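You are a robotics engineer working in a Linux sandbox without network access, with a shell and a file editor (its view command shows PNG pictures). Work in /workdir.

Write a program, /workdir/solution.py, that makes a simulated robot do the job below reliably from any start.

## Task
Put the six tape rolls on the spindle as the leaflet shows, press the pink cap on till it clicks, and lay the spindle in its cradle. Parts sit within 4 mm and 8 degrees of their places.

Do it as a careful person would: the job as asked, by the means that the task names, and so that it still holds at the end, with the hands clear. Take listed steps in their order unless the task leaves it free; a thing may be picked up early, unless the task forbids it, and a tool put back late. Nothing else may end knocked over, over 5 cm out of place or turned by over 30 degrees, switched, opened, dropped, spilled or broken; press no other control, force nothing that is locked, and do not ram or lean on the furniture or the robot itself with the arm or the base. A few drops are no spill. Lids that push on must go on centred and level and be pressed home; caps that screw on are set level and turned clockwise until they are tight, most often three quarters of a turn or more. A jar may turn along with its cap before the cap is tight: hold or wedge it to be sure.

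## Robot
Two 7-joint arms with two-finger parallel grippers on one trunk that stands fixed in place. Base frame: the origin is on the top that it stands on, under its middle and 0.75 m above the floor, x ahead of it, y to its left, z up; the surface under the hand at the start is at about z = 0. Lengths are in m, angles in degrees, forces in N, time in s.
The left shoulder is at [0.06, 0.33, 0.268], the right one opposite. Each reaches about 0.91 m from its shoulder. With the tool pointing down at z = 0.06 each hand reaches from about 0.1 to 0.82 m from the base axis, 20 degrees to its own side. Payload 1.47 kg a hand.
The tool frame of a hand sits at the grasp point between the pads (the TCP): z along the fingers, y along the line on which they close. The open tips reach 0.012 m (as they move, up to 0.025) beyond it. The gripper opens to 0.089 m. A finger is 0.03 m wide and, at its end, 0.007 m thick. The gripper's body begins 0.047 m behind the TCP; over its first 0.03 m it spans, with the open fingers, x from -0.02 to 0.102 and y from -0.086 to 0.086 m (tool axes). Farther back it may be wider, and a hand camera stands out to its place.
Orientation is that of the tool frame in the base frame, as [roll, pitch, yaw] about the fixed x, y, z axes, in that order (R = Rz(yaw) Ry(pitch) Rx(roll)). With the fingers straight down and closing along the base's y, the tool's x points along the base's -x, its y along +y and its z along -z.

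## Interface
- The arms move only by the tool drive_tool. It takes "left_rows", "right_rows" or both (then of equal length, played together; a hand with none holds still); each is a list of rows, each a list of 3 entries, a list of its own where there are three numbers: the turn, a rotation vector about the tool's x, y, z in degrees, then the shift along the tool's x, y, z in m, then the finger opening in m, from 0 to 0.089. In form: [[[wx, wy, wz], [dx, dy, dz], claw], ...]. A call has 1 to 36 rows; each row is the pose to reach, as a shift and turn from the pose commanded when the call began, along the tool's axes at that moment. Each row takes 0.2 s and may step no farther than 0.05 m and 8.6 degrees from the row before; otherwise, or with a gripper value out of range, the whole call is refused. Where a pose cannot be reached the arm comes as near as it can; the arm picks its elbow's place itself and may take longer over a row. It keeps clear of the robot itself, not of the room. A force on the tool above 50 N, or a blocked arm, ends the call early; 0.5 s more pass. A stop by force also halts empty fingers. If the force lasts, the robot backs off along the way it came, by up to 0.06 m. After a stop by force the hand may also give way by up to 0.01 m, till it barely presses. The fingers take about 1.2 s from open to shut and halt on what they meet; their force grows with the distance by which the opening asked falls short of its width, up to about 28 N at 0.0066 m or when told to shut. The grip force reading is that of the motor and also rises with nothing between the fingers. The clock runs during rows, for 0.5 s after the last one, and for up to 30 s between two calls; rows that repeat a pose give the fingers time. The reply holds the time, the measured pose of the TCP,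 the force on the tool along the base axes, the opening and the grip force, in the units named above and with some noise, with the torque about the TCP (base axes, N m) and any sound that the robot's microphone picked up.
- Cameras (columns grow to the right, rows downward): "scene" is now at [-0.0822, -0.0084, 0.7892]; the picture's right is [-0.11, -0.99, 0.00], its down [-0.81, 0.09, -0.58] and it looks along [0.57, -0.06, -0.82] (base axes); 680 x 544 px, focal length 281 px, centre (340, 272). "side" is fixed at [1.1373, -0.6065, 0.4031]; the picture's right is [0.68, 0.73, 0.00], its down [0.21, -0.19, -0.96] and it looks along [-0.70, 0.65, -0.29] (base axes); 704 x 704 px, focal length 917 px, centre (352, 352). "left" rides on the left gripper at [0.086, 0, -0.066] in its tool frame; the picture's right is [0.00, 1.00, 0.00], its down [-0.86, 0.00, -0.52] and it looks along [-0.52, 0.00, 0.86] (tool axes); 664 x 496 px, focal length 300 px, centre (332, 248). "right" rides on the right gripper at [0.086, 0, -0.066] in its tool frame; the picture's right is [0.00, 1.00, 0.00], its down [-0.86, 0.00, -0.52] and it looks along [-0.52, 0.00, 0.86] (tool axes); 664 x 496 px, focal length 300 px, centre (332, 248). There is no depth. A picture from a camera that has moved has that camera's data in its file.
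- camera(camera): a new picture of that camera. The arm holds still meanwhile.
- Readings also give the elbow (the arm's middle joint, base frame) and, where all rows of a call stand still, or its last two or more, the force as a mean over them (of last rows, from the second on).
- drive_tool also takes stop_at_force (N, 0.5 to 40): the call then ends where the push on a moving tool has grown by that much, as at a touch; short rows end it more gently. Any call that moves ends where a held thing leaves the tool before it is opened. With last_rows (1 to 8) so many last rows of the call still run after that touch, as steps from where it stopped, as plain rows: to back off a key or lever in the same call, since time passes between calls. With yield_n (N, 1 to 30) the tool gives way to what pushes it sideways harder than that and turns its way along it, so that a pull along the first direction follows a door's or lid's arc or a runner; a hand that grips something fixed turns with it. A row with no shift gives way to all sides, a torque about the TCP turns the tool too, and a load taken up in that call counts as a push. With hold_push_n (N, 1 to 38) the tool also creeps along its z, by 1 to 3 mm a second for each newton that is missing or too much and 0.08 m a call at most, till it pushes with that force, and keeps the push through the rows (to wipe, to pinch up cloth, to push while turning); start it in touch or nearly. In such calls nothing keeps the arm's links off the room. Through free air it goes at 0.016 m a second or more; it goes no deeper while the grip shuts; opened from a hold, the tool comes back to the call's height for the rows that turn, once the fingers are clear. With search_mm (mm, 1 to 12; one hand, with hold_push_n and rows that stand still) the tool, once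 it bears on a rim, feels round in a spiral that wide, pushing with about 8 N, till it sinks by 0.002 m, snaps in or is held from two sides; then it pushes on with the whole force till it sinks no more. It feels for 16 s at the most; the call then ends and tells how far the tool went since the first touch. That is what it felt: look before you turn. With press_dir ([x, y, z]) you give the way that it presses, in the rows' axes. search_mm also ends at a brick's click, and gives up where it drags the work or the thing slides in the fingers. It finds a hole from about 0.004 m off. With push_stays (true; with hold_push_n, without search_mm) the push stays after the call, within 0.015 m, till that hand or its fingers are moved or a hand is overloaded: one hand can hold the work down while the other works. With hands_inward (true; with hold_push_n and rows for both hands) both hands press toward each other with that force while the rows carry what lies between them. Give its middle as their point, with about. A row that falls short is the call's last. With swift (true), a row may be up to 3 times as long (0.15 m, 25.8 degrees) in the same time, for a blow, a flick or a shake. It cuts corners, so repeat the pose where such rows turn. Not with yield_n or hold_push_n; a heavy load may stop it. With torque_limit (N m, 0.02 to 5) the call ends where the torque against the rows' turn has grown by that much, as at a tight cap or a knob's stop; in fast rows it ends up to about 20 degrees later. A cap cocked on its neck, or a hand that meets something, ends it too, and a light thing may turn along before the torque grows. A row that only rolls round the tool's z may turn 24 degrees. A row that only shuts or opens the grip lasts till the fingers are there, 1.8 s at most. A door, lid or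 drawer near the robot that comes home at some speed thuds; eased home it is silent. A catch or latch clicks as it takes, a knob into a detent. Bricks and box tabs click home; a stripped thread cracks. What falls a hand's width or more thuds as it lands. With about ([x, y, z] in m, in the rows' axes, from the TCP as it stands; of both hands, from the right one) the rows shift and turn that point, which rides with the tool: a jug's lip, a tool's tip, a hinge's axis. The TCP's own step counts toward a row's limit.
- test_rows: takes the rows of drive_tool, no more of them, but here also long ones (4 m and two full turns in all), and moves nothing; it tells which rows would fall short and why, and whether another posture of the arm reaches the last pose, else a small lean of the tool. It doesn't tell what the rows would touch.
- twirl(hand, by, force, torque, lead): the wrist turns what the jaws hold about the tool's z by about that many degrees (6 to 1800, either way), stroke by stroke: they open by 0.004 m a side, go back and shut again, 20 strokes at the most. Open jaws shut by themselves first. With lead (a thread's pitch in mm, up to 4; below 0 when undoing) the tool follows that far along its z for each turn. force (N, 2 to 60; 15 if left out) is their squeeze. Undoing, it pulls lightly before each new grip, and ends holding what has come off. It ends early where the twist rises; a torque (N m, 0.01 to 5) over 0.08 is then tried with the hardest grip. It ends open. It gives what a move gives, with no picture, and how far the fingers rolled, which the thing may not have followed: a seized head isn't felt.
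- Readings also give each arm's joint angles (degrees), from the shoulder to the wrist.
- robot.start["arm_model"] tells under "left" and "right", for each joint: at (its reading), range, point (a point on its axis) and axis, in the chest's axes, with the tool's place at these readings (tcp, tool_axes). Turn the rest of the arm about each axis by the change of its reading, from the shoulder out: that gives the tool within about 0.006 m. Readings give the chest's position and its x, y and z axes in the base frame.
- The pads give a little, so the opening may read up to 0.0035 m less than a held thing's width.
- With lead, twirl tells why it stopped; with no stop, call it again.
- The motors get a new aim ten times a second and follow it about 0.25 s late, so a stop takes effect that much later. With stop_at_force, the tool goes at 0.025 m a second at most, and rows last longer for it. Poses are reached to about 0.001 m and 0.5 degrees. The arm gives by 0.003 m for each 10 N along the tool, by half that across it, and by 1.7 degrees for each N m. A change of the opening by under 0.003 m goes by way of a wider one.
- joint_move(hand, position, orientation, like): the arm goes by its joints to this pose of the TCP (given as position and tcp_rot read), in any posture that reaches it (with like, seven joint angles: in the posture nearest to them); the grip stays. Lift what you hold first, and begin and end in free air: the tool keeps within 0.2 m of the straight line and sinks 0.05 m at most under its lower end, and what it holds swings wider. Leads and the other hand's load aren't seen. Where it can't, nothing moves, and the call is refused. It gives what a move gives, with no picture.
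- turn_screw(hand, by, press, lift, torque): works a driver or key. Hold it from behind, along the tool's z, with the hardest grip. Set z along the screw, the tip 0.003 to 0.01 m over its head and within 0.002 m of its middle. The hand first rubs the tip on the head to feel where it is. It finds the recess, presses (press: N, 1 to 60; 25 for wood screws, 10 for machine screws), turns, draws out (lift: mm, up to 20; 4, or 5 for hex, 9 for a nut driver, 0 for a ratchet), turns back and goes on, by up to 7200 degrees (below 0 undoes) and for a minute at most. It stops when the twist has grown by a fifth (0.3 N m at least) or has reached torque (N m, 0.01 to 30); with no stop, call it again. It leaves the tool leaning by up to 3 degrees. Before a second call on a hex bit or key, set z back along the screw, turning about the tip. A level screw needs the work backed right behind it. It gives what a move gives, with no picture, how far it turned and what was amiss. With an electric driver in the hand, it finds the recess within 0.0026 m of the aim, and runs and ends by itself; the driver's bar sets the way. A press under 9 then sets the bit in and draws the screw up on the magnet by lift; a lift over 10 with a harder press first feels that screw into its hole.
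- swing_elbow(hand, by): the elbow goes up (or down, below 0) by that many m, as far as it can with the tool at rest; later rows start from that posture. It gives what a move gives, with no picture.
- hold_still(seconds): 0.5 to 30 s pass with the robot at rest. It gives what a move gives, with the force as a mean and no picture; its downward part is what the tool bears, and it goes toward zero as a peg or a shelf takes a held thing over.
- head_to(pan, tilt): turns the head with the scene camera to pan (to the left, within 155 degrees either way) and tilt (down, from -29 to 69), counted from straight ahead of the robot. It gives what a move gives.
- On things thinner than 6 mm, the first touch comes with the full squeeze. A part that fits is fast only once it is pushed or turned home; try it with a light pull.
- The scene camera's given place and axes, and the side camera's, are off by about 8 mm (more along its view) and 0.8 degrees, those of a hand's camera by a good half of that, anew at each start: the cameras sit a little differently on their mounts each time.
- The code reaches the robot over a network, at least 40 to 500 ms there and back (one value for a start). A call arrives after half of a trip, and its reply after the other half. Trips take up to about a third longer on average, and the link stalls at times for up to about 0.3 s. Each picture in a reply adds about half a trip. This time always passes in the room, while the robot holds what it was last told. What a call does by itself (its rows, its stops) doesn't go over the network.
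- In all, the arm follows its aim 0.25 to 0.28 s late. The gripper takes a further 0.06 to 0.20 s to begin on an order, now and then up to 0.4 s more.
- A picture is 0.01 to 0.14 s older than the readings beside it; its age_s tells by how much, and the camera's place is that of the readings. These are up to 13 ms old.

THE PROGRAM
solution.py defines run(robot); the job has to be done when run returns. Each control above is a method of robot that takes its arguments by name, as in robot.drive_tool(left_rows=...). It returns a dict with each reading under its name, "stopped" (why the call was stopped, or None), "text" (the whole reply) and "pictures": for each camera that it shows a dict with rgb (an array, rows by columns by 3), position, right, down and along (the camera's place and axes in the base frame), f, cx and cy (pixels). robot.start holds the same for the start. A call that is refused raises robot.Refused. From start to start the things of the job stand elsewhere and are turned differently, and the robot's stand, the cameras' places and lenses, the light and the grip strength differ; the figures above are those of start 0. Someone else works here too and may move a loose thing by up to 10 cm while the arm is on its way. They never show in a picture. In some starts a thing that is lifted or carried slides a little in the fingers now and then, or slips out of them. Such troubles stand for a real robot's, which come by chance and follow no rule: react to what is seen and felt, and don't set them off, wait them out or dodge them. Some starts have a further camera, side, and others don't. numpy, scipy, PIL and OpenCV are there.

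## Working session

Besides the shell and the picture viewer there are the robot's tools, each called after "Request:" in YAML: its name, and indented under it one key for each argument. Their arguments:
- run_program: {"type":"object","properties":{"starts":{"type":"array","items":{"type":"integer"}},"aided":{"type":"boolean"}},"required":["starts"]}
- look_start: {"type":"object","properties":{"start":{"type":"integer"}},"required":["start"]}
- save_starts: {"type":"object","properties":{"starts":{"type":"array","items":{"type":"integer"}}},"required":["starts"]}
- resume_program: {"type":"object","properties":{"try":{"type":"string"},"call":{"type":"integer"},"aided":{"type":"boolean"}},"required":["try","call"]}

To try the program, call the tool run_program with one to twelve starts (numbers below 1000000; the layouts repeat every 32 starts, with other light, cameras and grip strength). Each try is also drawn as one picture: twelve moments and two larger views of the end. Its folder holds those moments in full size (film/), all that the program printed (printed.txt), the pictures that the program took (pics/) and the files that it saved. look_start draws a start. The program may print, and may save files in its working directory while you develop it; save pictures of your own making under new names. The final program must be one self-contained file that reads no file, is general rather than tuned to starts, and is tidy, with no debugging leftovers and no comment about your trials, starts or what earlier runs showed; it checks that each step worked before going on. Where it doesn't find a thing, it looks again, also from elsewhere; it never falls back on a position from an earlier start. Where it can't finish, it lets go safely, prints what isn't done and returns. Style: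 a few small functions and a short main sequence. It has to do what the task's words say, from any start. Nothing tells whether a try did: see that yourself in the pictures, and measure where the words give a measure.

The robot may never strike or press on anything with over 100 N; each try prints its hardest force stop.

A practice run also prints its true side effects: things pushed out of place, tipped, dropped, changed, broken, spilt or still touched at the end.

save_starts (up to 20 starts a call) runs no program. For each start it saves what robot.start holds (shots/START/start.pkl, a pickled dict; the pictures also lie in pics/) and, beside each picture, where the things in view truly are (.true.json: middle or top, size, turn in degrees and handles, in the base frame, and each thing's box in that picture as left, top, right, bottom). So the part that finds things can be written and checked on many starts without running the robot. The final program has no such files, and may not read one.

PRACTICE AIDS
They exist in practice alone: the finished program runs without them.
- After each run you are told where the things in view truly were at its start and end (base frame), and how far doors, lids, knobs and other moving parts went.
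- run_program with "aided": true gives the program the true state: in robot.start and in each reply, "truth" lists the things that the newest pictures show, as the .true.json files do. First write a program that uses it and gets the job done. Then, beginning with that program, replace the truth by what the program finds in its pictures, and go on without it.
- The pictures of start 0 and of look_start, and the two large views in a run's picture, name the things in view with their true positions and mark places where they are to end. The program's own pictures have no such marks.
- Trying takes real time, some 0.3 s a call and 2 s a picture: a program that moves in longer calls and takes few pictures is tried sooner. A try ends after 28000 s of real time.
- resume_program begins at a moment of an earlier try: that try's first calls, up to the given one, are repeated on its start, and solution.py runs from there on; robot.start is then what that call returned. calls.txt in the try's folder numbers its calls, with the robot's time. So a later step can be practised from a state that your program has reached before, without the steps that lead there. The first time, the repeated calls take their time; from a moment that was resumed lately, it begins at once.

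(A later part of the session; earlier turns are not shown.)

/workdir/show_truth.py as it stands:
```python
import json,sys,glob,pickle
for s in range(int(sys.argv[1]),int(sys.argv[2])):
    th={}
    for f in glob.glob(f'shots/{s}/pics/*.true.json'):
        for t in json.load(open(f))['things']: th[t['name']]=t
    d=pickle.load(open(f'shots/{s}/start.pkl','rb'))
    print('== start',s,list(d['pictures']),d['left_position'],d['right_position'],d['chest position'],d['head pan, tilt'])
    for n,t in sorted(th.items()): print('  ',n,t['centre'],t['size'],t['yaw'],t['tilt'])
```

View /workdir/pics/m_side.png

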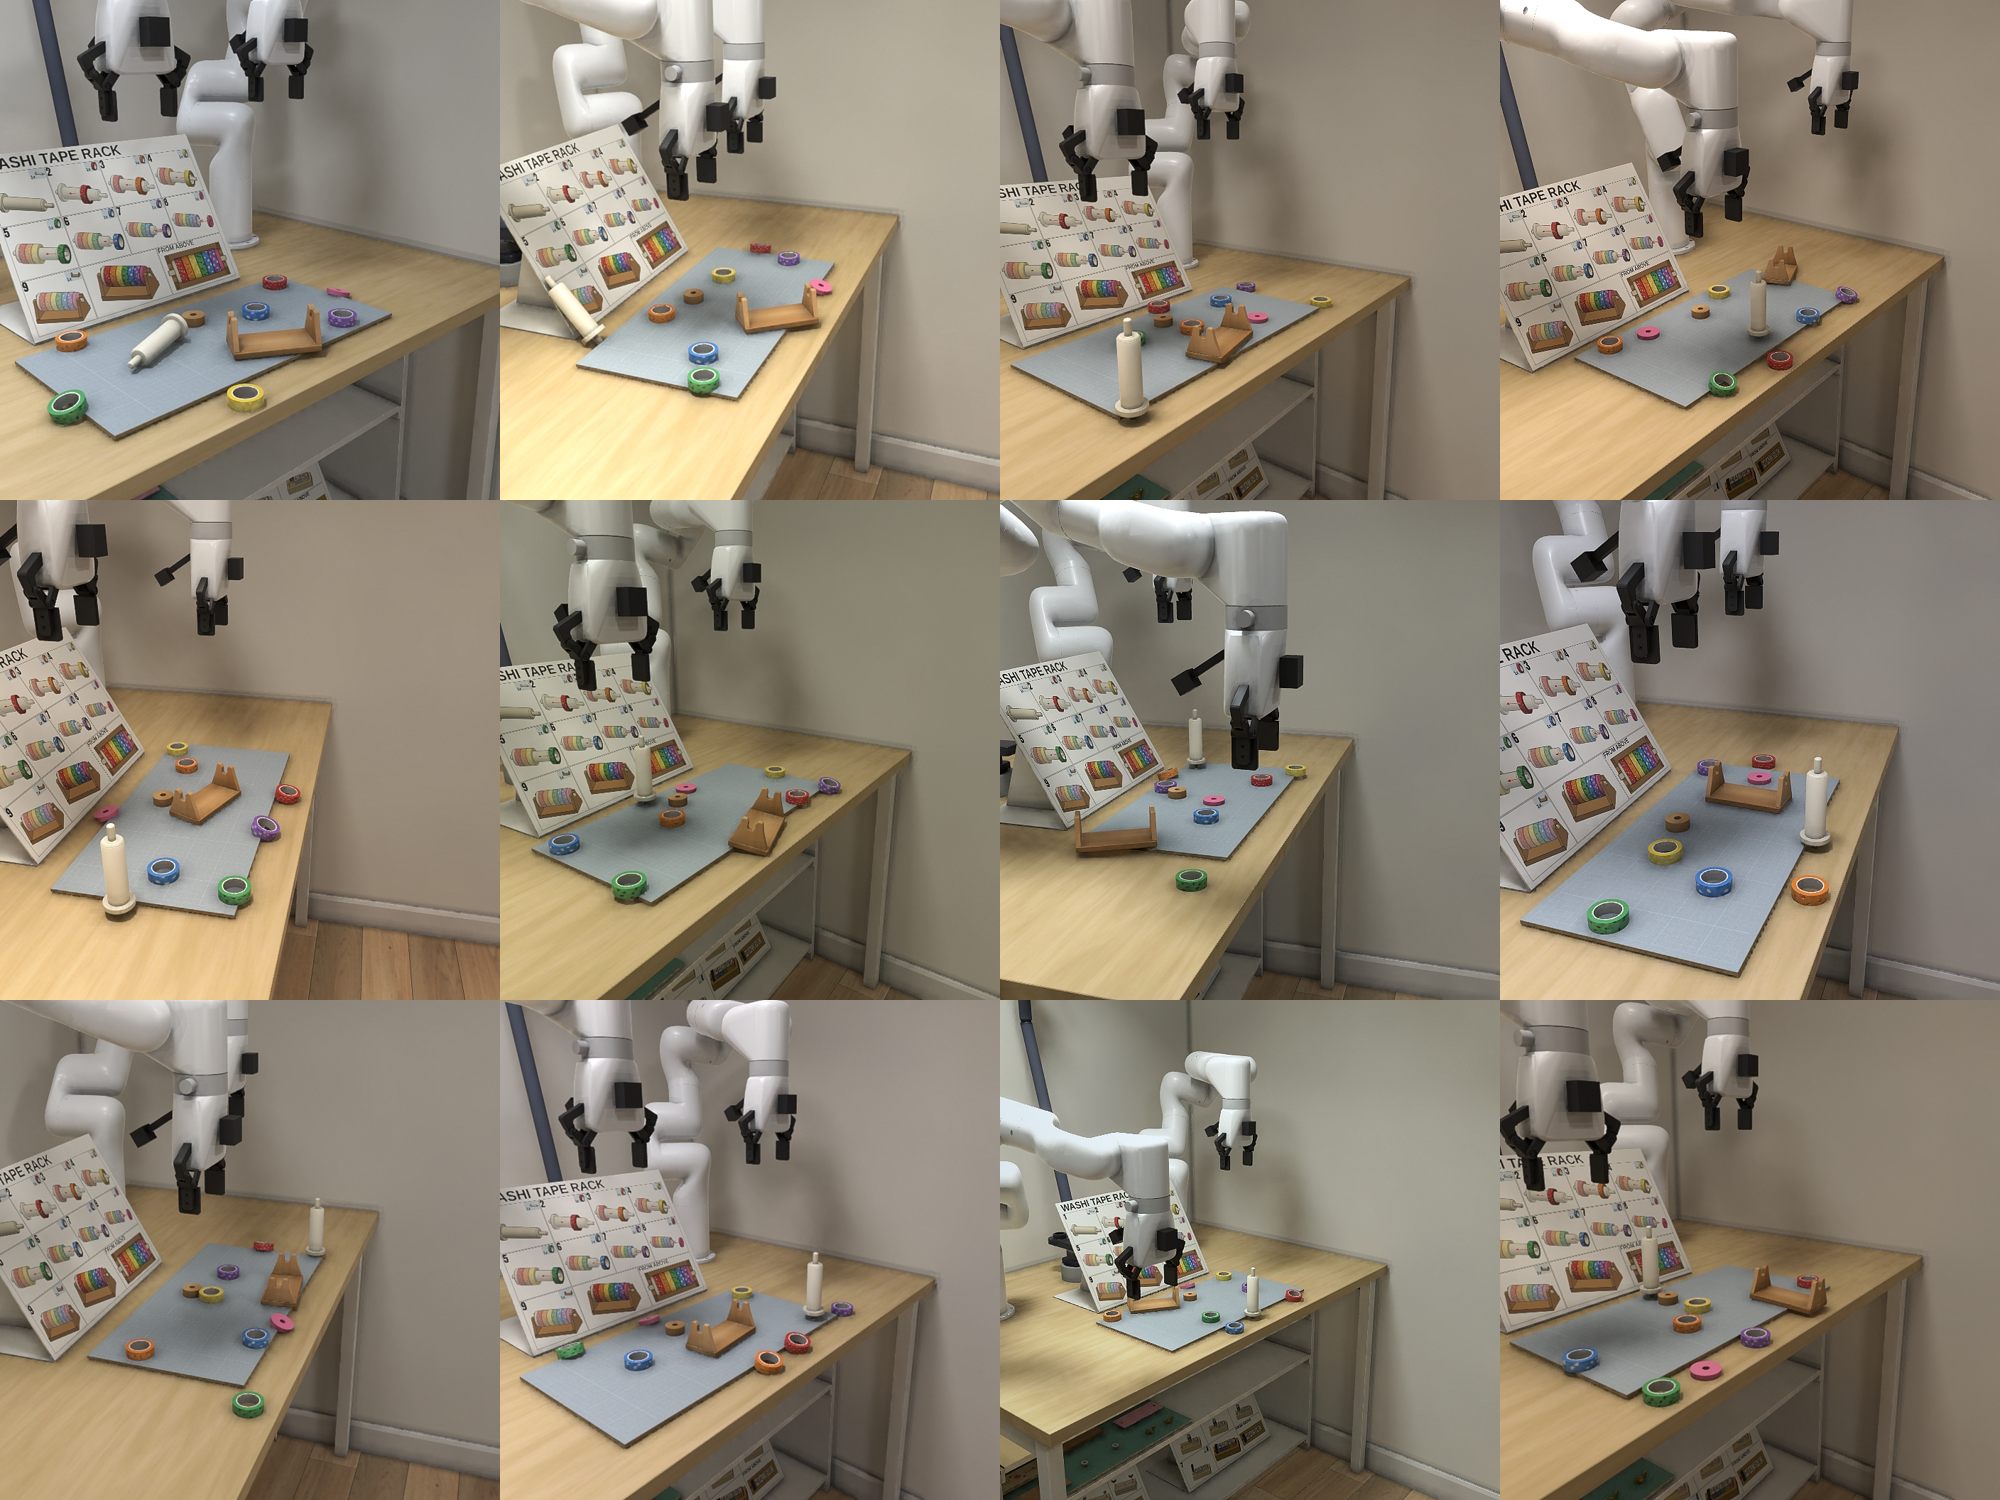

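View /workdir/pics/m_right.png

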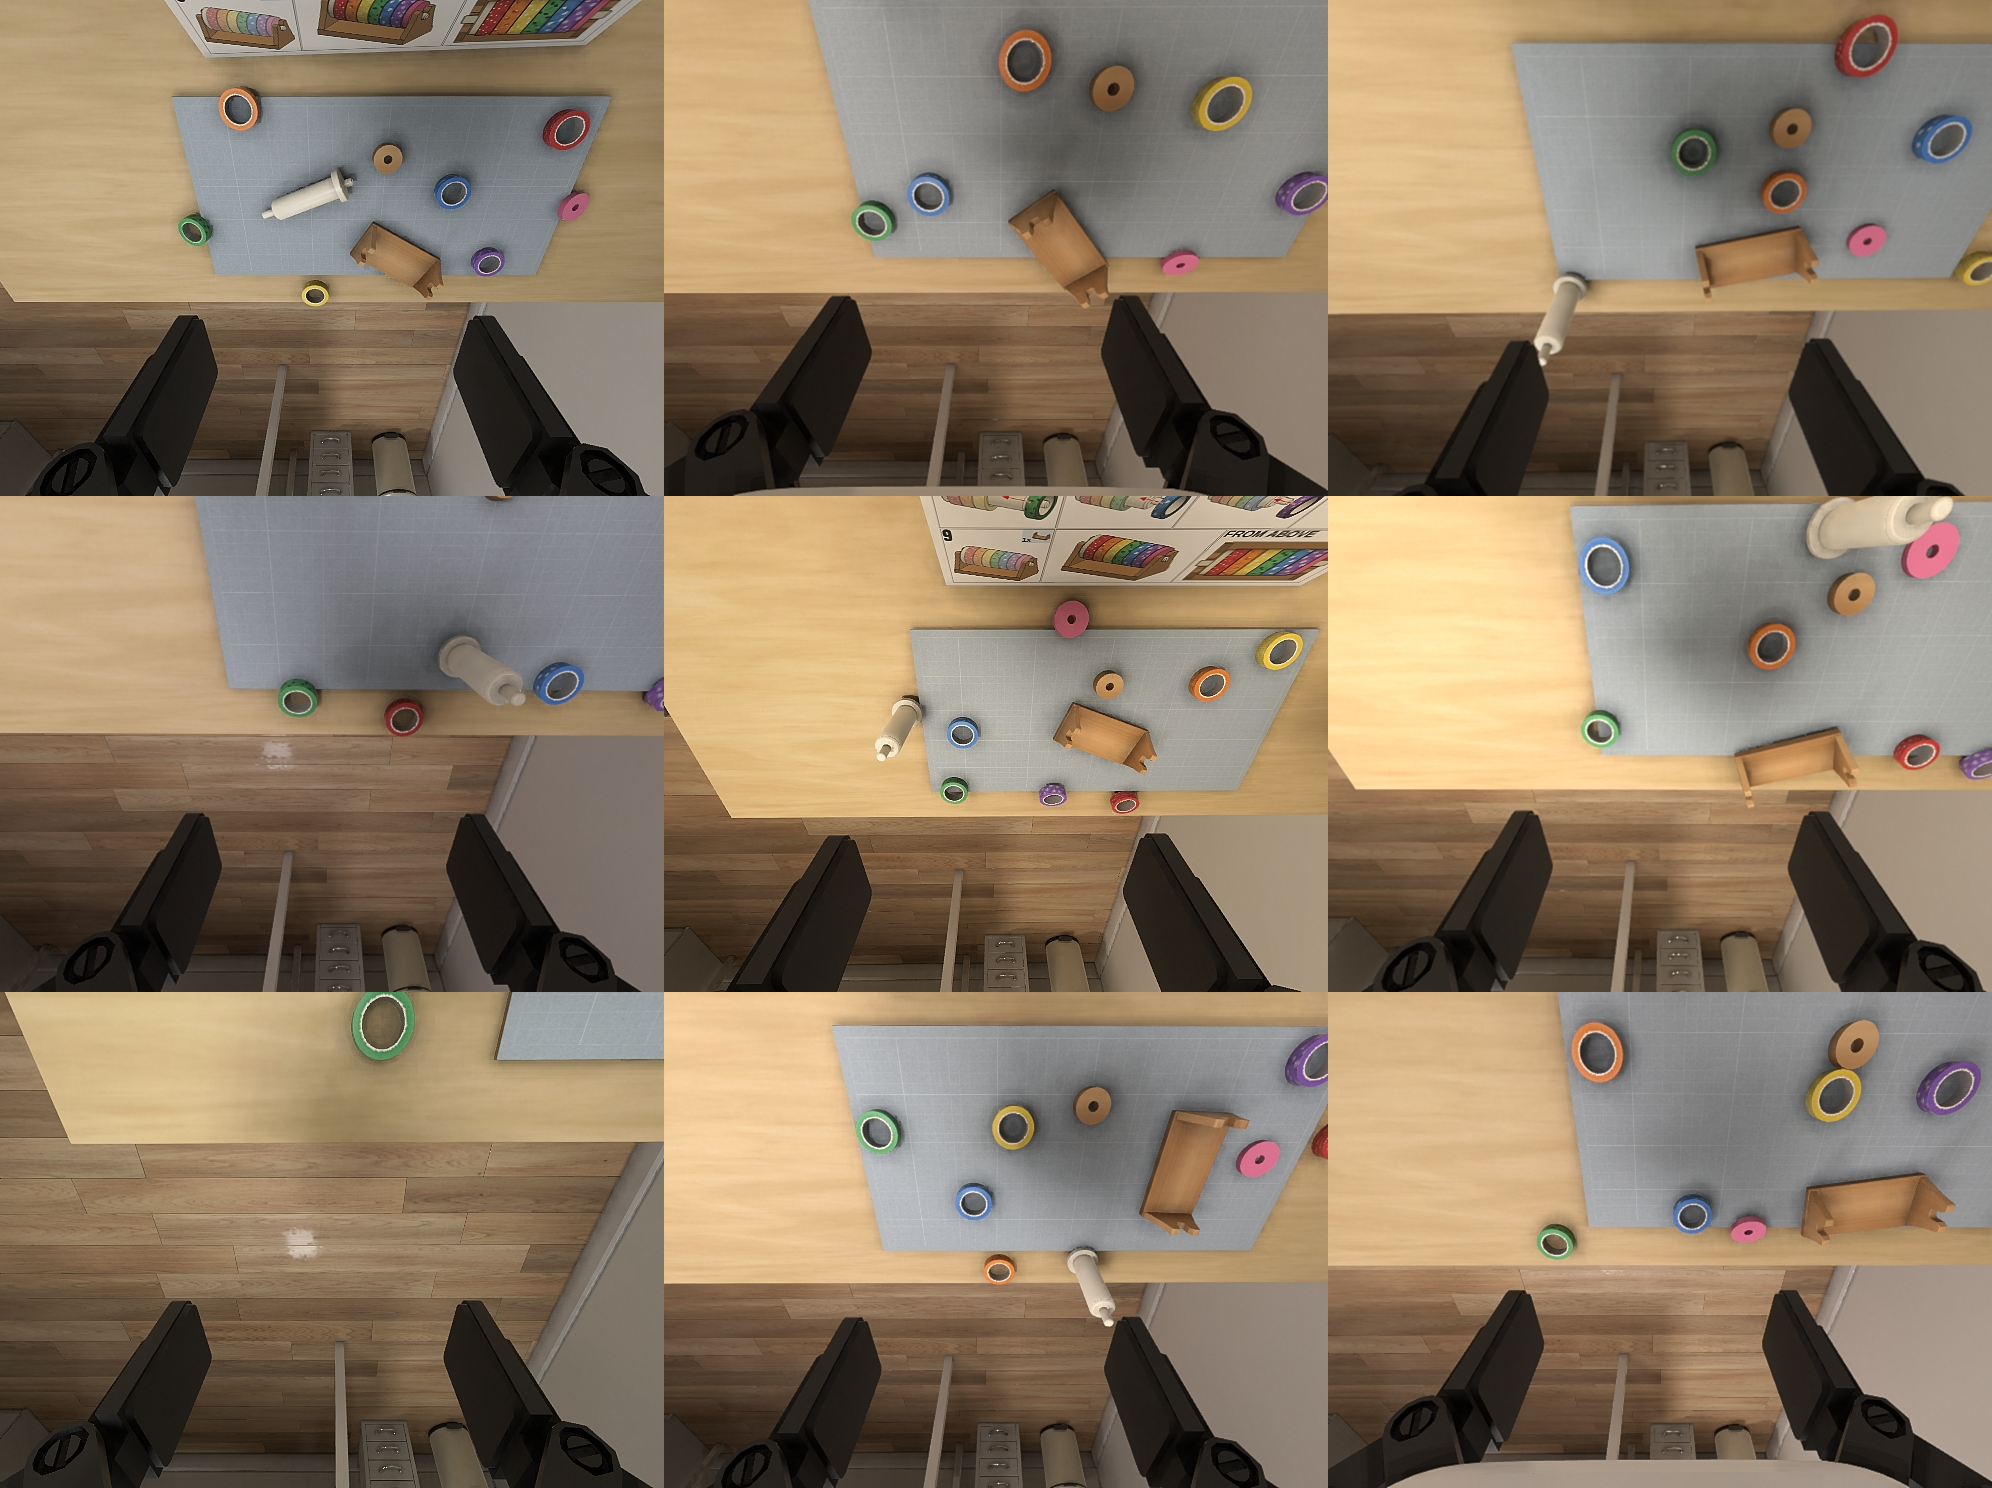

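```bash
cd /workdir; python3 show_truth.py 16 22
```

```text
== start 16 ['scene', 'right', 'left', 'side'] [0.4612, 0.2287, 0.3047] [0.4337, -0.33, 0.3046] [-0.0, -0.0, 0.268] [1.3, 58.2]
   blue tape roll [0.397, -0.184, 0.016] [0.046, 0.046, 0.015] -9.0 0
   end cap [0.534, -0.095, 0.012] [0.042, 0.042, 0.008] -163.0 0
   green tape roll [0.594, -0.168, 0.012] [0.046, 0.046, 0.015] -58.0 13
   orange tape roll [0.314, -0.016, 0.014] [0.046, 0.046, 0.015] 124.0 17
   purple tape roll [0.411, -0.014, 0.016] [0.046, 0.046, 0.015] 138.0 0
   rack leaflet [0.175, 0.06, 0.133] [0.42, 0.193, 0.265] 90.0 0
   red tape roll [0.351, 0.295, 0.016] [0.046, 0.046, 0.015] -179.0 0
   tape board [0.45, 0.06, 0.012] [0.52, 0.26, 0.023] 90.0 0
   tape spindle [0.605, -0.094, 0.067] [0.042, 0.042, 0.134] 68.0 0
   wooden cradle [0.596, 0.05, 0.033] [0.126, 0.064, 0.056] 97.0 10
   yellow tape roll [0.586, 0.328, 0.012] [0.046, 0.046, 0.015] 88.0 12
== start 17 ['scene', 'right', 'left', 'side'] [0.4497, 0.1093, 0.2738] [0.4113, -0.2122, 0.312] [-0.0001, 0.0001, 0.268] [-5.1, 56.1]
   blue tape roll [0.347, -0.128, 0.016] [0.046, 0.046, 0.015] 51.0 0
   end cap [0.488, -0.245, 0.012] [0.042, 0.042, 0.008] 75.0 0
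   green tape roll [0.574, -0.306, 0.013] [0.046, 0.046, 0.015] 2.0 14
   orange tape roll [0.352, -0.216, 0.016] [0.046, 0.046, 0.015] -40.0 0
   purple tape roll [0.314, -0.042, 0.014] [0.046, 0.046, 0.015] -78.0 18
   rack leaflet [0.171, -0.057, 0.133] [0.42, 0.193, 0.265] 91.0 0
   red tape roll [0.526, 0.306, 0.008] [0.046, 0.046, 0.015] 97.0 0
   tape board [0.45, -0.04, 0.012] [0.52, 0.26, 0.023] 90.0 0
   tape spindle [0.443, -0.32, 0.067] [0.042, 0.042, 0.134] -164.0 0
   wooden cradle [0.485, -0.056, 0.036] [0.126, 0.064, 0.056] 72.0 0
   yellow tape roll [0.587, -0.005, 0.014] [0.046, 0.046, 0.015] -121.0 17
== start 18 ['scene', 'right', 'left', 'side'] [0.3696, 0.1291, 0.3107] [0.4469, -0.2005, 0.2662] [0.0001, -0.0, 0.2681] [-6.9, 56.5]
   blue tape roll [0.443, 0.071, 0.016] [0.046, 0.046, 0.015] 162.0 0
   end cap [0.311, -0.055, 0.01] [0.042, 0.042, 0.008] -10.0 16
   green tape roll [0.473, -0.264, 0.016] [0.046, 0.046, 0.015] -16.0 0
   orange tape roll [0.314, -0.147, 0.014] [0.046, 0.046, 0.015] 110.0 17
   purple tape roll [0.399, 0.198, 0.016] [0.046, 0.046, 0.015] 159.0 0
   rack leaflet [0.175, -0.04, 0.133] [0.42, 0.193, 0.265] 90.0 0
   red tape roll [0.567, -0.018, 0.016] [0.046, 0.046, 0.015] 29.0 0
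   tape board [0.45, -0.04, 0.012] [0.52, 0.26, 0.023] 90.0 0
   tape spindle [0.367, 0.1, 0.075] [0.042, 0.042, 0.134] 124.0 0
   wooden cradle [0.492, -0.132, 0.036] [0.126, 0.064, 0.056] 156.0 0
   yellow tape roll [0.569, 0.091, 0.016] [0.046, 0.046, 0.015] 54.0 0
== start 19 ['scene', 'right', 'left', 'side'] [0.4209, 0.1923, 0.2612] [0.4503, -0.1071, 0.2728] [0.0, -0.0, 0.2679] [-4.0, 55.7]
   blue tape roll [0.406, -0.278, 0.016] [0.046, 0.046, 0.015] -160.0 0
   end cap [0.608, 0.128, 0.004] [0.042, 0.042, 0.008] -33.0 0
   green tape roll [0.562, -0.278, 0.016] [0.046, 0.046, 0.015] -145.0 0
   orange tape roll [0.515, -0.045, 0.016] [0.046, 0.046, 0.015] -38.0 0
   purple tape roll [0.596, 0.013, 0.012] [0.046, 0.046, 0.015] 13.0 12
   rack leaflet [0.175, -0.04, 0.133] [0.42, 0.193, 0.265] 90.0 0
   red tape roll [0.532, 0.224, 0.014] [0.046, 0.046, 0.015] -108.0 19
   tape board [0.45, -0.04, 0.012] [0.52, 0.26, 0.023] 90.0 0
   tape spindle [0.314, -0.158, 0.067] [0.042, 0.042, 0.134] 47.0 0
   wooden cradle [0.368, 0.176, 0.036] [0.126, 0.064, 0.056] -165.0 0
   yellow tape roll [0.491, -0.149, 0.016] [0.046, 0.046, 0.015] 54.0 0
== start 20 ['scene', 'right', 'left', 'side'] [0.4145, 0.2061, 0.2981] [0.3684, -0.1327, 0.3075] [0.0, -0.0001, 0.268] [-3.4, 54.4]
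   blue tape roll [0.611, -0.09, 0.008] [0.046, 0.046, 0.015] -35.0 0
   end cap [0.581, 0.176, 0.012] [0.042, 0.042, 0.008] -66.0 23
   green tape roll [0.611, -0.248, 0.008] [0.046, 0.046, 0.015] -2.0 0
   orange tape roll [0.342, -0.118, 0.016] [0.046, 0.046, 0.015] 122.0 0
   purple tape roll [0.448, 0.198, 0.016] [0.046, 0.046, 0.015] 30.0 0
   rack leaflet [0.186, -0.035, 0.133] [0.42, 0.193, 0.265] 92.0 0
   red tape roll [0.353, 0.091, 0.016] [0.046, 0.046, 0.015] -164.0 0
   tape board [0.45, -0.04, 0.012] [0.52, 0.26, 0.023] 90.0 0
   tape spindle [0.468, -0.18, 0.075] [0.042, 0.042, 0.134] 17.0 0
   wooden cradle [0.516, -0.04, 0.036] [0.126, 0.064, 0.056] 90.0 0
   yellow tape roll [0.594, 0.047, 0.012] [0.046, 0.046, 0.015] -90.0 13
== start 21 ['scene', 'right', 'left', 'side'] [0.3623, 0.1491, 0.3519] [0.3553, -0.1645, 0.3275] [0.0002, 0.0001, 0.2678] [0.7, 56.2]
   blue tape roll [0.494, -0.315, 0.012] [0.046, 0.046, 0.015] 107.0 13
   end cap [0.335, 0.168, 0.012] [0.042, 0.042, 0.008] -41.0 0
   green tape roll [0.609, 0.004, 0.008] [0.046, 0.046, 0.015] -17.0 0
   orange tape roll [0.321, -0.137, 0.016] [0.046, 0.046, 0.015] -74.0 0
   purple tape roll [0.424, 0.058, 0.016] [0.046, 0.046, 0.015] 34.0 0
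   rack leaflet [0.173, -0.039, 0.133] [0.42, 0.193, 0.265] 92.0 0
   red tape roll [0.59, 0.193, 0.013] [0.046, 0.046, 0.015] -152.0 15
   tape board [0.45, -0.04, 0.012] [0.52, 0.26, 0.023] 90.0 0
   tape spindle [0.453, -0.19, 0.075] [0.042, 0.042, 0.134] -22.0 0
   wooden cradle [0.598, -0.198, 0.033] [0.126, 0.064, 0.056] 101.0 9
   yellow tape roll [0.585, 0.098, 0.014] [0.046, 0.046, 0.015] -9.0 19
```

```bash
cd /workdir; python3 -c "
from PIL import Image
import json
W=Image.new('RGB',(2000,1600))
for i,s in enumerate(range(0,20)):
    m=Image.open(f'shots/{s}/pics/000_side.png')
    t=[t for t in json.load(open(f'shots/{s}/pics/000_side.true.json'))['things'] if 'leaflet' in t['name']][0]
    W.paste(m.crop(t['box']).resize((400,400),Image.LANCZOS),(i%5*400,i//5*400))
W.save('pics/m_leaf.png')
"
cat > solution.py <<'E'
import numpy as np
from scipy.spatial.transform import Rotation as Rot
def run(robot):
    s=robot.start
    print(s.get('truth'))
    def go(h,p,e):
        try:
            r=robot.joint_move(hand=h,position=p,orientation=e)
            print(r['text'])
        except robot.Refused as x:
            print('refused',x)
    go('left',[0.35,0.40,0.30],[180,0,180])
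    go('right',[0.42,-0.045,0.25],[180,0,180])
    r=robot.camera(camera='right'); print(r.keys()); print(r['text'])
    go('right',[0.38,-0.045,0.2],[180,-40,180])
    robot.camera(camera='right')
    go('right',[0.46,-0.145,0.10],[180,0,180])
    robot.camera(camera='right')
    go('right',[0.56,-0.013,0.12],[180,0,180])
    robot.camera(camera='right')
    go('right',[0.43,0.0,0.08],[180,0,180])
    robot.camera(camera='right')
    r=robot.drive_tool(right_rows=[[[0,0,0],[0,0,-0.03],0.089]]); print(r.keys()); print(r['text']); print(r['pictures'].keys())
    print(robot.test_rows(right_rows=[[[0,0,0],[-0.5,0,0.0],0.089]]))
    print([a for a in dir(robot)])
E
```

```text
(no output)
```

View /workdir/pics/m_leaf.png

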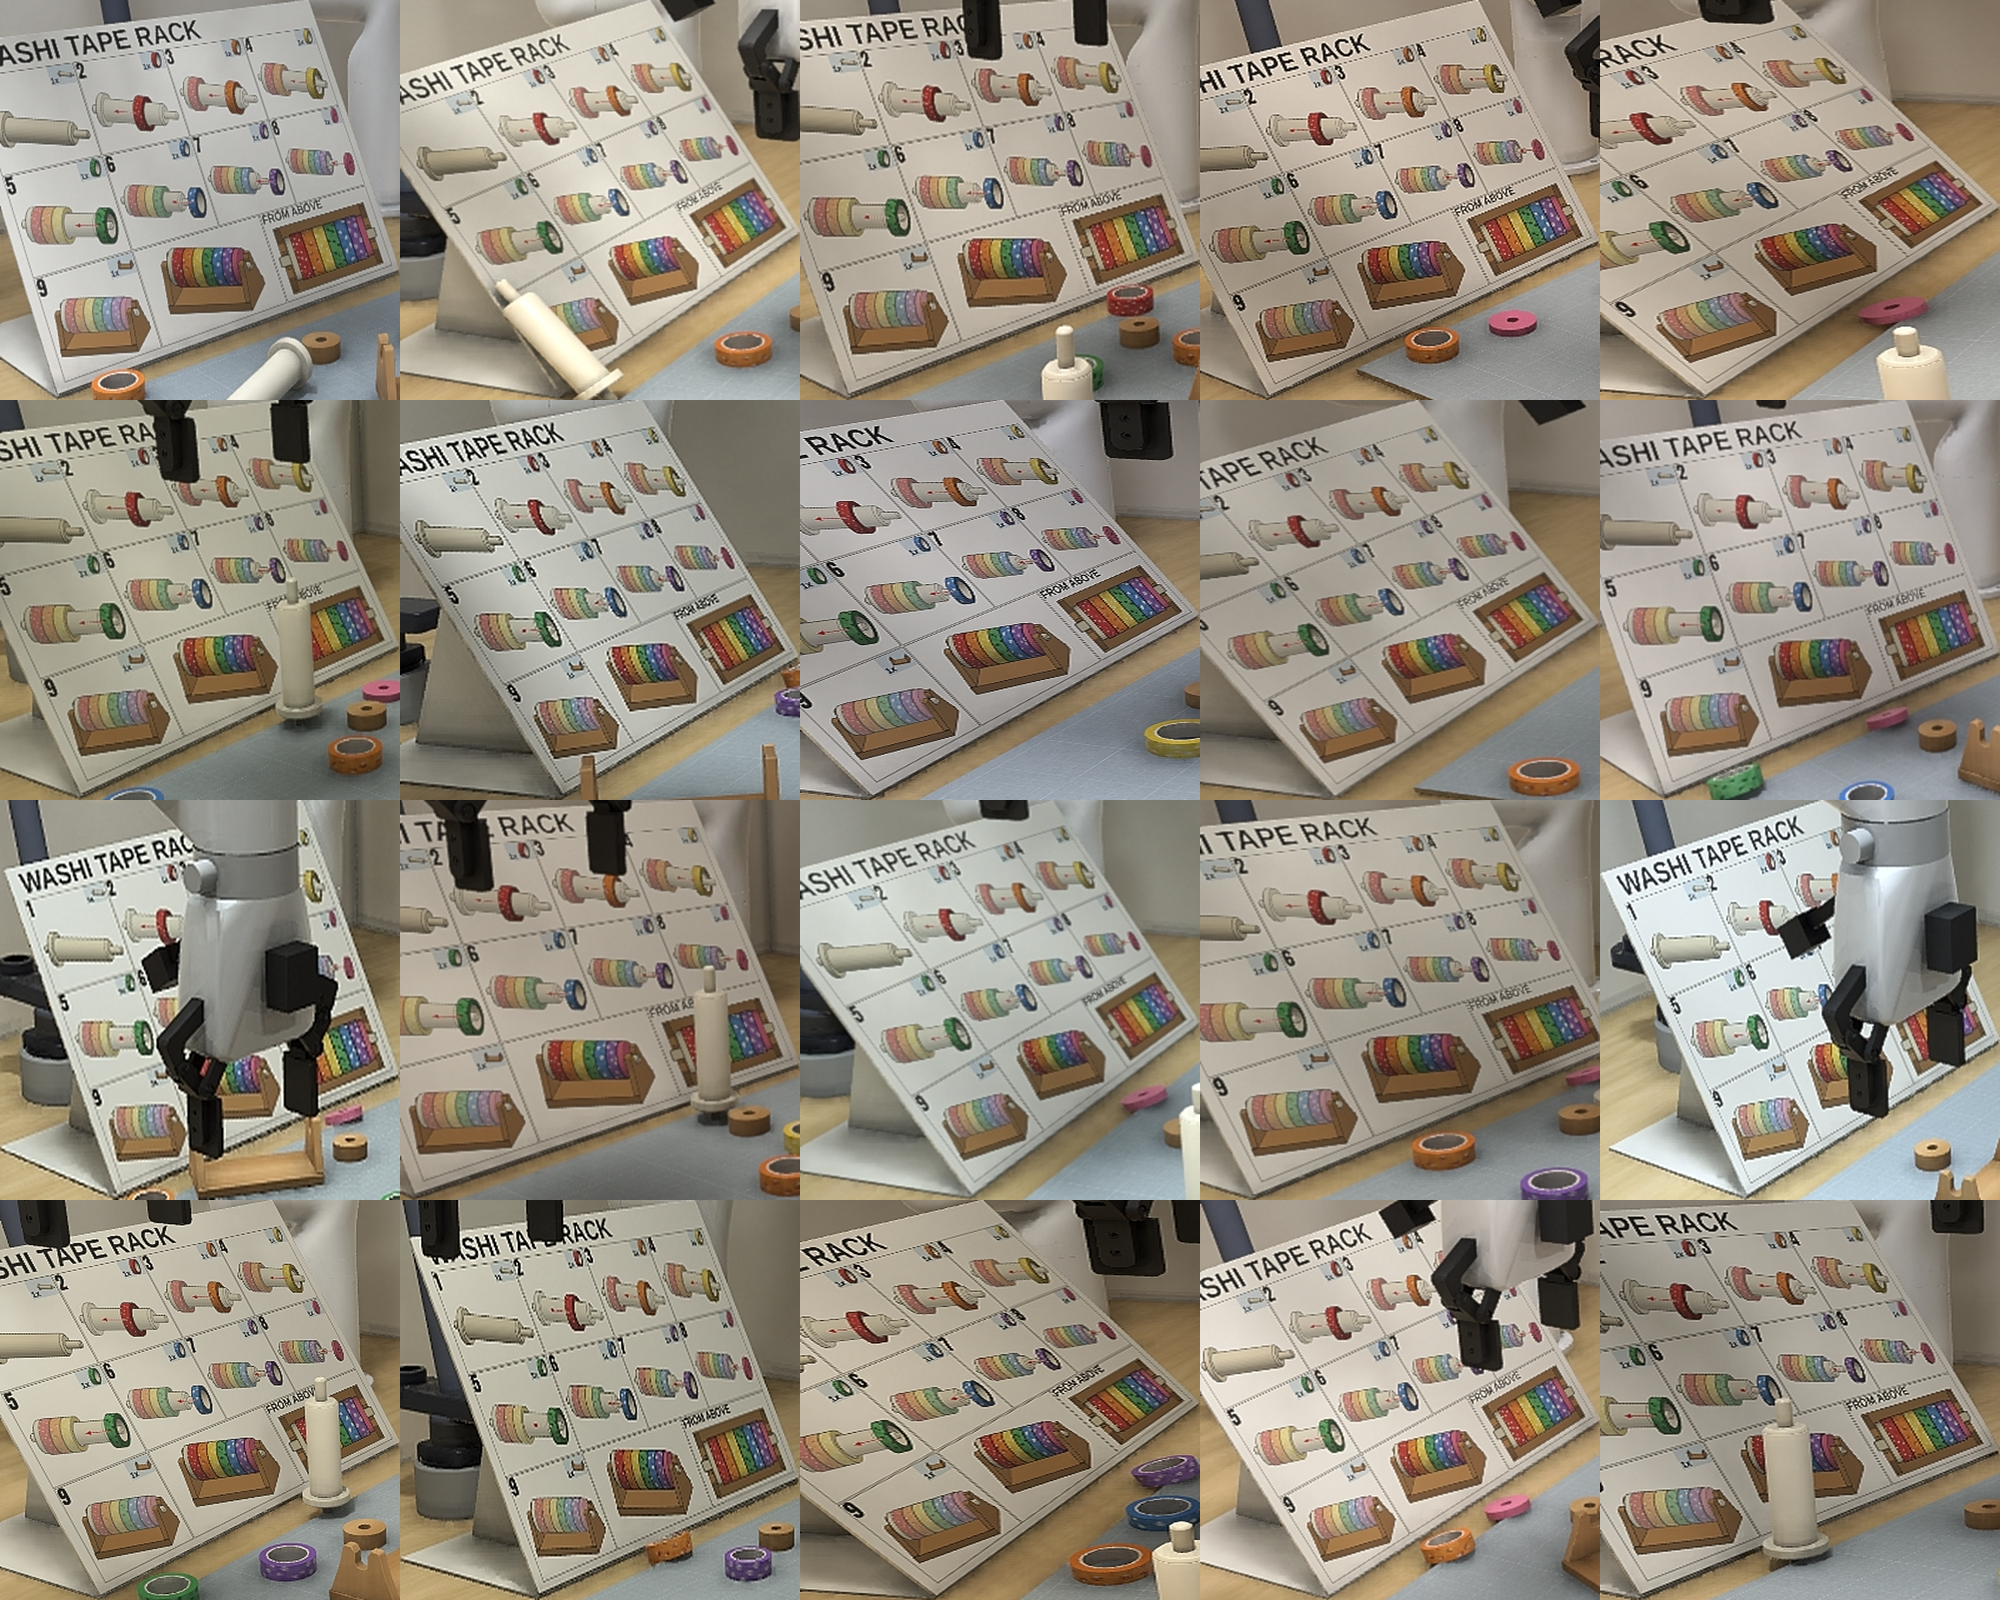

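Request:
run_program:
  starts: [0]
  aided: true

```text
start 0: the program ran to its end; ended at 11 s after 13 calls; force stops 0; side effects: pressed on wallx- with the arm or base; picture: runs/003_start0/film.png
truly, at the start (base frame, m): wooden cradle middle [0.54, -0.013, 0.036], turned 59.0 degrees; tape spindle middle [0.442, -0.145, 0.025], turned -159.0 degrees; red tape roll middle [0.356, 0.174, 0.016], turned -28.0 degrees; orange tape roll middle [0.333, -0.219, 0.016], turned 116.0 degrees; yellow tape roll middle [0.618, -0.139, 0.008], turned -96.0 degrees; green tape roll middle [0.495, -0.311, 0.013], turned -26.0 degrees; blue tape roll middle [0.435, 0.052, 0.016], turned -7.0 degrees; purple tape roll middle [0.549, 0.13, 0.016], turned -133.0 degrees; end cap middle [0.459, 0.229, 0.01], turned -120.0 degrees; rack leaflet middle [0.18, -0.045, 0.133], turned 92.0 degrees; tape board middle [0.45, -0.04, 0.012], turned 90.0 degrees
truly, at the end (base frame, m): wooden cradle middle [0.54, -0.013, 0.036], turned 59.0 degrees; tape spindle middle [0.442, -0.145, 0.025], turned -159.0 degrees; red tape roll middle [0.356, 0.174, 0.016], turned -28.0 degrees; orange tape roll middle [0.333, -0.219, 0.016], turned 115.0 degrees; yellow tape roll middle [0.618, -0.139, 0.008], turned -96.0 degrees; green tape roll middle [0.495, -0.311, 0.013], turned -26.0 degrees; blue tape roll middle [0.435, 0.052, 0.016], turned -7.0 degrees; purple tape roll middle [0.549, 0.13, 0.016], turned -133.0 degrees; end cap middle [0.459, 0.229, 0.01], turned -120.0 degrees; tape board middle [0.45, -0.04, 0.012], turned 90.0 degrees; rack leaflet middle [0.197, -0.053, 0.133], turned 96.0 degrees
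ardest press of base, trunk or arm so far: 169 N
stops so far: 1
dict_keys([])
{'stopped': None, 'text': 'right hand would fall short: row 1 (row 1: the arm is stretched; short by 0.231 m and 0.0 degrees; no clear posture reaches the last pose from here)', 'right hand would fall short': 'row 1 (row 1: the arm is stretched; short by 0.231 m and 0.0 degrees; no clear posture reaches the last pose from here)', 'truth': [{'name': 'wooden cradle', 'centre': [0.54, -0.013, 0.036], 'size': [0.126, 0.064, 0.056], 'yaw': 59.0, 'tilt': 0, 'foot_top_z': [0.008, 0.064]}, {'name': 'tape spindle', 'centre': [0.442, -0.145, 0.025], 'size': [0.042, 0.042, 0.134], 'yaw': -159.0, 'tilt': 94, 'foot_top_z': [-0.008, 0.058]}, {'name': 'red tape roll', 'centre': [0.356, 0.174, 0.016], 'size': [0.046, 0.046, 0.015], 'yaw': -28.0, 'tilt': 0, 'foot_top_z': [0.008, 0.023]}, {'name': 'orange tape roll', 'centre': [0.333, -0.219, 0.016], 'size': [0.046, 0.046, 0.015], 'yaw': 115.0, 'tilt': 0, 'foot_top_z': [0.008, 0.023]}, {'name': 'yellow tape roll', 'centre': [0.618, -0.139, 0.008], 'size': [0.046, 0.046, 0.015], 'yaw': -96.0, 'tilt': 0, 'foot_top_z': [0.0, 0.015]}, {'name': 'green tape roll', 'centre': [0.495, -0.311, 0.013], 'size': [0.046, 0.046, 0.015], 'yaw': -26.0, 'tilt': 15, 'foot_top_z': [-0.002, 0.028]}, {'name': 'blue tape roll', 'centre': [0.435, 0.052, 0.016], 'size': [0.046, 0.046, 0.015], 'yaw': -7.0, 'tilt': 0, 'foot_top_z': [0.008, 0.023]}, {'name': 'purple tape roll', 'centre': [0.549, 0.13, 0.016], 'size': [0.046, 0.046, 0.015], 'yaw': -133.0, 'tilt': 0, 'foot_top_z': [0.008, 0.023]}, {'name': 'end cap', 'centre': [0.459, 0.229, 0.01], 'size': [0.042, 0.042, 0.008], 'yaw': -120.0, 'tilt': 16, 'foot_top_z': [-0.002, 0.021]}, {'name': 'tape board', 'centre': [0.45, -0.04, 0.012],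 'size': [0.52, 0.26, 0.023], 'yaw': 90.0, 'tilt': 0, 'foot_top_z': [0.0, 0.023]}, {'name': 'rack leaflet', 'centre': [0.197, -0.053, 0.133], 'size': [0.42, 0.193, 0.265], 'yaw': 96.0, 'tilt': 0, 'foot_top_z': [0.0, 0.265]}], 'pictures': {}}
['Refused', '__class__', '__delattr__', '__dict__', '__dir__', '__doc__', '__eq__', '__firstlineno__', '__format__', '__ge__', '__getattr__', '__getattribute__', '__getstate__', '__gt__', '__hash__', '__init__', '__init_subclass__', '__le__', '__lt__', '__module__', '__ne__', '__new__', '__reduce__', '__reduce_ex__', '__repr__', '__setattr__', '__sizeof__', '__static_attributes__', '__str__', '__subclasshook__', '__weakref__', '_answer', '_n', 'start']
```

```bash
cd /workdir/runs/003_start0; ls -R . | head -60; cat calls.txt; cut -c1-400 printed.txt
```

```text
.:
calls.txt
film
film.png
pics
printed.txt
solution.py

./film:
00_0s.png
01_0s.png
02_5s.png
03_5s.png
04_5s.png
05_5s.png
06_11s.png
07_11s.png
08_11s.png
09_11s.png
10_11s.png
11_11s.png

./pics:
000_left.json
000_left.png
000_right.json
000_right.png
000_scene.json
000_scene.png
000_side.json
000_side.png
003_right.json
003_right.png
005_right.json
005_right.png
008_right.json
008_right.png
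010_right.json
010_right.png
012_right.json
012_right.png
1 2.2 s joint_move
2 3.4 s joint_move
3 3.5 s camera
4 5.0 s joint_move
5 5.0 s camera
6 6.9 s joint_move
7 7.0 s camera
8 8.5 s joint_move
9 8.6 s camera
10 10.0 s joint_move
11 10.1 s camera
12 11.0 s drive_tool
13 11.1 s test_rows
[{'name': 'wooden cradle', 'centre': [0.54, -0.013, 0.036], 'size': [0.126, 0.064, 0.056], 'yaw': 59.0, 'tilt': 0, 'foot_top_z': [0.008, 0.064]}, {'name': 'tape spindle', 'centre': [0.442, -0.145, 0.025], 'size': [0.042, 0.042, 0.134], 'yaw': -159.0, 'tilt': 94, 'foot_top_z': [-0.008, 0.058]}, {'name': 'red tape roll', 'centre': [0.356, 0.174, 0.016], 'size': [0.046, 0.046, 0.015], 'yaw': -28.0, '
t: 2.2
left_position: [0.3622, 0.3054, 0.3309]
left_tcp_rot: [179.3, 0.2, -179.8]
left_ft_force: [0.1, 0.0, -0.1]
left_moment: [-0.01, 0.03, -0.02]
left_gripper_width: 0.0888
left_grip_force: 0.1
left_joint angles: [51.9, -42.8, -31.3, 129.8, -21.3, 88.8, -151.5]
left_elbow: [-0.0198, 0.4772, 0.5142]
right_position: [0.3762, -0.1085, 0.3401]
right_tcp_rot: [180.0, 0.0, -180.0]
right_ft_force: [0.1, -0.2, -0.5]
right_moment: [0.01, 0.02, -0.01]
right_gripper_width: 0.0888
right_grip_force: 0.0
right_joint angles: [48.4, -18.3, -11.1, 116.7, -3.5, 81.3, -141.6]
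right_elbow: [0.0379, -0.3684, 0.5605]
the left forearm leant on something, up to 174 N
chest position: [-0.0002, 0.0001, 0.268]
chest axes: [[1.0, 0.0, 0.0], [0.0, 1.0, 0.0], [0.0, 0.0, 1.0]]
head pan, tilt: [-6.2, 54.9]
hardest press of base, trunk or arm so far: 169 N
stops so far: 1
stopped (left hand): the arm was blocked (forearm on something outside); the commanded pose is now the measured one
t: 3.4
left_position: [0.3621, 0.3056, 0.331]
left_tcp_rot: [179.3, 0.2, -179.8]
left_ft_force: [-0.3, 0.2, -0.4]
left_moment: [-0.05, 0.0, 0.03]
left_gripper_width: 0.0888
left_grip_force: 0.0
left_joint angles: [51.9, -42.9, -31.3, 129.8, -21.4, 88.9, -151.4]
left_elbow: [-0.0225, 0.4782, 0.5132]
right_position: [0.4201, -0.0444, 0.2494]
right_tcp_rot: [-179.8, -0.2, -180.0]
right_ft_force: [0.3, 0.4, 0.1]
right_moment: [-0.02, 0.04, 0.02]
right_gripper_width: 0.0888
right_grip_force: 0.0
right_joint angles: [49.1, -2.5, -10.6, 116.1, -0.5, 66.6, -141.2]
right_elbow: [0.0938, -0.3079, 0.5638]
chest position: [-0.0002, 0.0001, 0.268]
chest axes: [[1.0, 0.0, 0.0], [0.0, 1.0, 0.0], [0.0, 0.0, 1.0]]
head pan, tilt: [-6.2, 54.9]
hardest press of base, trunk or arm so far: 169 N
stops so far: 1
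dict_keys(['stopped', 'text', 'taken', 'truth', 'pictures'])
taken
t: 5.0
left_position: [0.3622, 0.3053, 0.331]
left_tcp_rot: [179.4, 0.2, -179.8]
left_ft_force: [0.8, 0.3, 1.0]
left_moment: [0.01, -0.01, 0.02]
left_gripper_width: 0.0888
left_grip_force: 0.0
left_joint angles: [51.9, -42.9, -31.3, 129.8, -21.4, 88.8, -151.4]
left_elbow: [-0.0225, 0.4782, 0.5132]
right_position: [0.3802, -0.0447, 0.2005]
right_tcp_rot: [-180.0, -39.8, -180.0]
right_ft_force: [-0.1, -0.5, -0.2]
right_moment: [-0.03, 0.01, 0.0]
right_gripper_width: 0.0888
right_grip_force: 0.1
right_joint angles: [13.4, 22.2, 20.3, 96.6, 13.8, 96.1, -148.1]
right_elbow: [0.2064, -0.2782, 0.5228]
chest position: [-0.0002, 0.0001, 0.268]
chest axes: [[1.0, 0.0, 0.0], [0.0, 1.0, 0.0], [0.0, 0.0, 1.0]]
head pan, tilt: [-6.2, 54.9]
hardest press of base, trunk or arm so far: 169 N
stops so far: 1
t: 6.9
left_position: [0.3621, 0.3052, 0.331]
left_tcp_rot: [179.4, 0.2, -179.8]
left_ft_force: [-0.3, -0.6, -0.9]
left_moment: [-0.03, -0.04, 0.03]
left_gripper_width: 0.0888
left_grip_force: 0.0
left_joint angles: [51.9, -42.8, -31.3, 129.8, -21.3, 88.8, -151.4]
left_elbow: [-0.0225, 0.4782, 0.5132]
right_position: [0.46, -0.1457, 0.0999]
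right_tcp_rot: [179.9, -0.1, 179.9]
right_ft_force: [0.1, -0.9, -1.1]
right_moment: [0.02, -0.02, -0.01]
right_gripper_width: 0.0888
right_grip_force: 0.1
right_joint angles: [-40.0, 13.8, 65.3, 132.7, -18.3, 43.1, -141.7]
right_elbow: [0.1593, -0.3539, 0.5446]
chest position: [-0.0002, 0.0001, 0.268]
chest axes: [[1.0, -0.0001, 0.0], [0.0001, 1.0, 0.0], [0.0, 0.0, 1.0]]
head pan, tilt: [-6.2, 54.9]
hardest press of base, trunk or arm so far: 169 N
stops so far: 1
t: 8.5
left_position: [0.3621, 0.3056, 0.331]
left_tcp_rot: [179.3, 0.2, -179.8]
left_ft_force: [0.2, -0.8, -1.2]
left_moment: [0.0, -0.01, 0.01]
left_gripper_width: 0.0888
left_grip_force: 0.0
left_joint angles: [51.9, -42.9, -31.3, 129.8, -21.4, 88.9, -151.4]
left_elbow: [-0.0225, 0.4782, 0.5132]
right_position: [0.5601, -0.0121, 0.1198]
right_tcp_rot: [180.0, -0.3, 179.9]
right_ft_force: [0.0, 0.3, 0.1]
right_moment: [-0.04, 0.01, 0.02]
right_gripper_width: 0.0888
right_grip_force: 0.1
right_joint angles: [-2.9, 38.5, 45.0, 93.2, -30.0, 61.3, -129.2]
right_elbow: [0.2745, -0.3046, 0.4725]
chest position: [-0.0002, 0.0001, 0.268]
chest axes: [[1.0, 0.0001, 0.0], [-0.0001, 1.0, 0.0], [0.0, 0.0, 1.0]]
head pan, tilt: [-6.2, 54.9]
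hardest press of base, trunk or arm so far: 169 N
stops so far: 1
t: 10.0
left_position: [0.362, 0.3053, 0.331]
left_tcp_rot: [179.4, 0.2, -179.8]
left_ft_force: [-0.5, 0.0, 0.7]
left_moment: [0.0, -0.02, 0.01]
left_gripper_width: 0.0888
left_grip_force: 0.1
left_joint angles: [51.9, -42.8, -31.3, 129.8, -21.3, 88.9, -151.4]
left_elbow: [-0.0225, 0.4782, 0.5132]
right_position: [0.4293, -0.0002, 0.0796]
right_tcp_rot: [-179.9, 0.1, 179.7]
right_ft_force: [0.1, 0.3, -0.5]
right_moment: [-0.03, -0.03, -0.01]
right_gripper_width: 0.0888
right_grip_force: 0.1
right_joint angles: [18.0, 18.5, 24.5, 121.8, -11.6, 41.8, -129.6]
right_elbow: [0.1816, -0.2649, 0.5299]
chest position: [-0.0002, 0.0001, 0.268]
chest axes: [[1.0, -0.0001, 0.0], [0.0001, 1.0, 0.0], [0.0, 0.0, 1.0]]
head pan, tilt: [-6.2, 54.9]
hardest press of base, trunk or arm so far: 169 N
stops so far: 1
dict_keys(['stopped', 'text', 't', 'left_position', 'left_tcp_rot', 'left_ft_force', 'left_moment', 'left_gripper_width', 'left_grip_force', 'left_joint angles', 'left_elbow', 'right_position', 'right_tcp_rot', 'right_ft_force', 'right_moment', 'right_gripper_width', 'right_grip_force', 'right_joint angles', 'right_elbow', "right joints allow a turn about the tool's z of", 'chest position', 'chest
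t: 11.0
left_position: [0.3621, 0.3054, 0.331]
left_tcp_rot: [179.4, 0.2, -179.8]
left_ft_force: [0.3, 0.8, -0.1]
left_moment: [-0.01, -0.03, 0.02]
left_gripper_width: 0.0888
left_grip_force: 0.0
left_joint angles: [51.9, -42.8, -31.3, 129.8, -21.3, 88.9, -151.4]
left_elbow: [-0.0225, 0.4782, 0.5132]
right_position: [0.4295, 0.001, 0.111]
right_tcp_rot: [-179.9, 0.2, 179.8]
right_ft_force: [0.7, 0.3, 0.4]
right_moment: [-0.01, 0.01, -0.01]
right_gripper_width: 0.0888
right_grip_force: 0.1
right_joint angles: [17.0, 15.1, 25.9, 120.4, -9.3, 46.3, -131.3]
right_elbow: [0.171, -0.2744, 0.54]
right joints allow a turn about the tool's z of: [320.0, -70.0]
chest position: [-0.0002, 0.0001, 0.268]
chest axes: [[1.0, 0.0, 0.0], [0.0, 1.0, 0.0], [0.0, 0.0, 1.0]]
head pan, tilt: [-6.2, 54.9]
hardest press of base, trunk or arm so far: 169 N
stops so far: 1
dict_keys([])
{'stopped': None, 'text': 'right hand would fall short: row 1 (row 1: the arm is stretched; short by 0.231 m and 0.0 degrees; no clear posture reaches the last pose from here)', 'right hand would fall short': 'row 1 (row 1: the arm is stretched; short by 0.231 m and 0.0 degrees; no clear posture reaches the last pose from here)', 'truth': [{'name': 'wooden cradle', 'centre': [0.54, -0.013, 0.036],
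['Refused', '__class__', '__delattr__', '__dict__', '__dir__', '__doc__', '__eq__', '__firstlineno__', '__format__', '__ge__', '__getattr__', '__getattribute__', '__getstate__', '__gt__', '__hash__', '__init__', '__init_subclass__', '__le__', '__lt__', '__module__', '__ne__', '__new__', '__reduce__', '__reduce_ex__', '__repr__', '__setattr__', '__sizeof__', '__static_attributes__', '__str__', '__s
```

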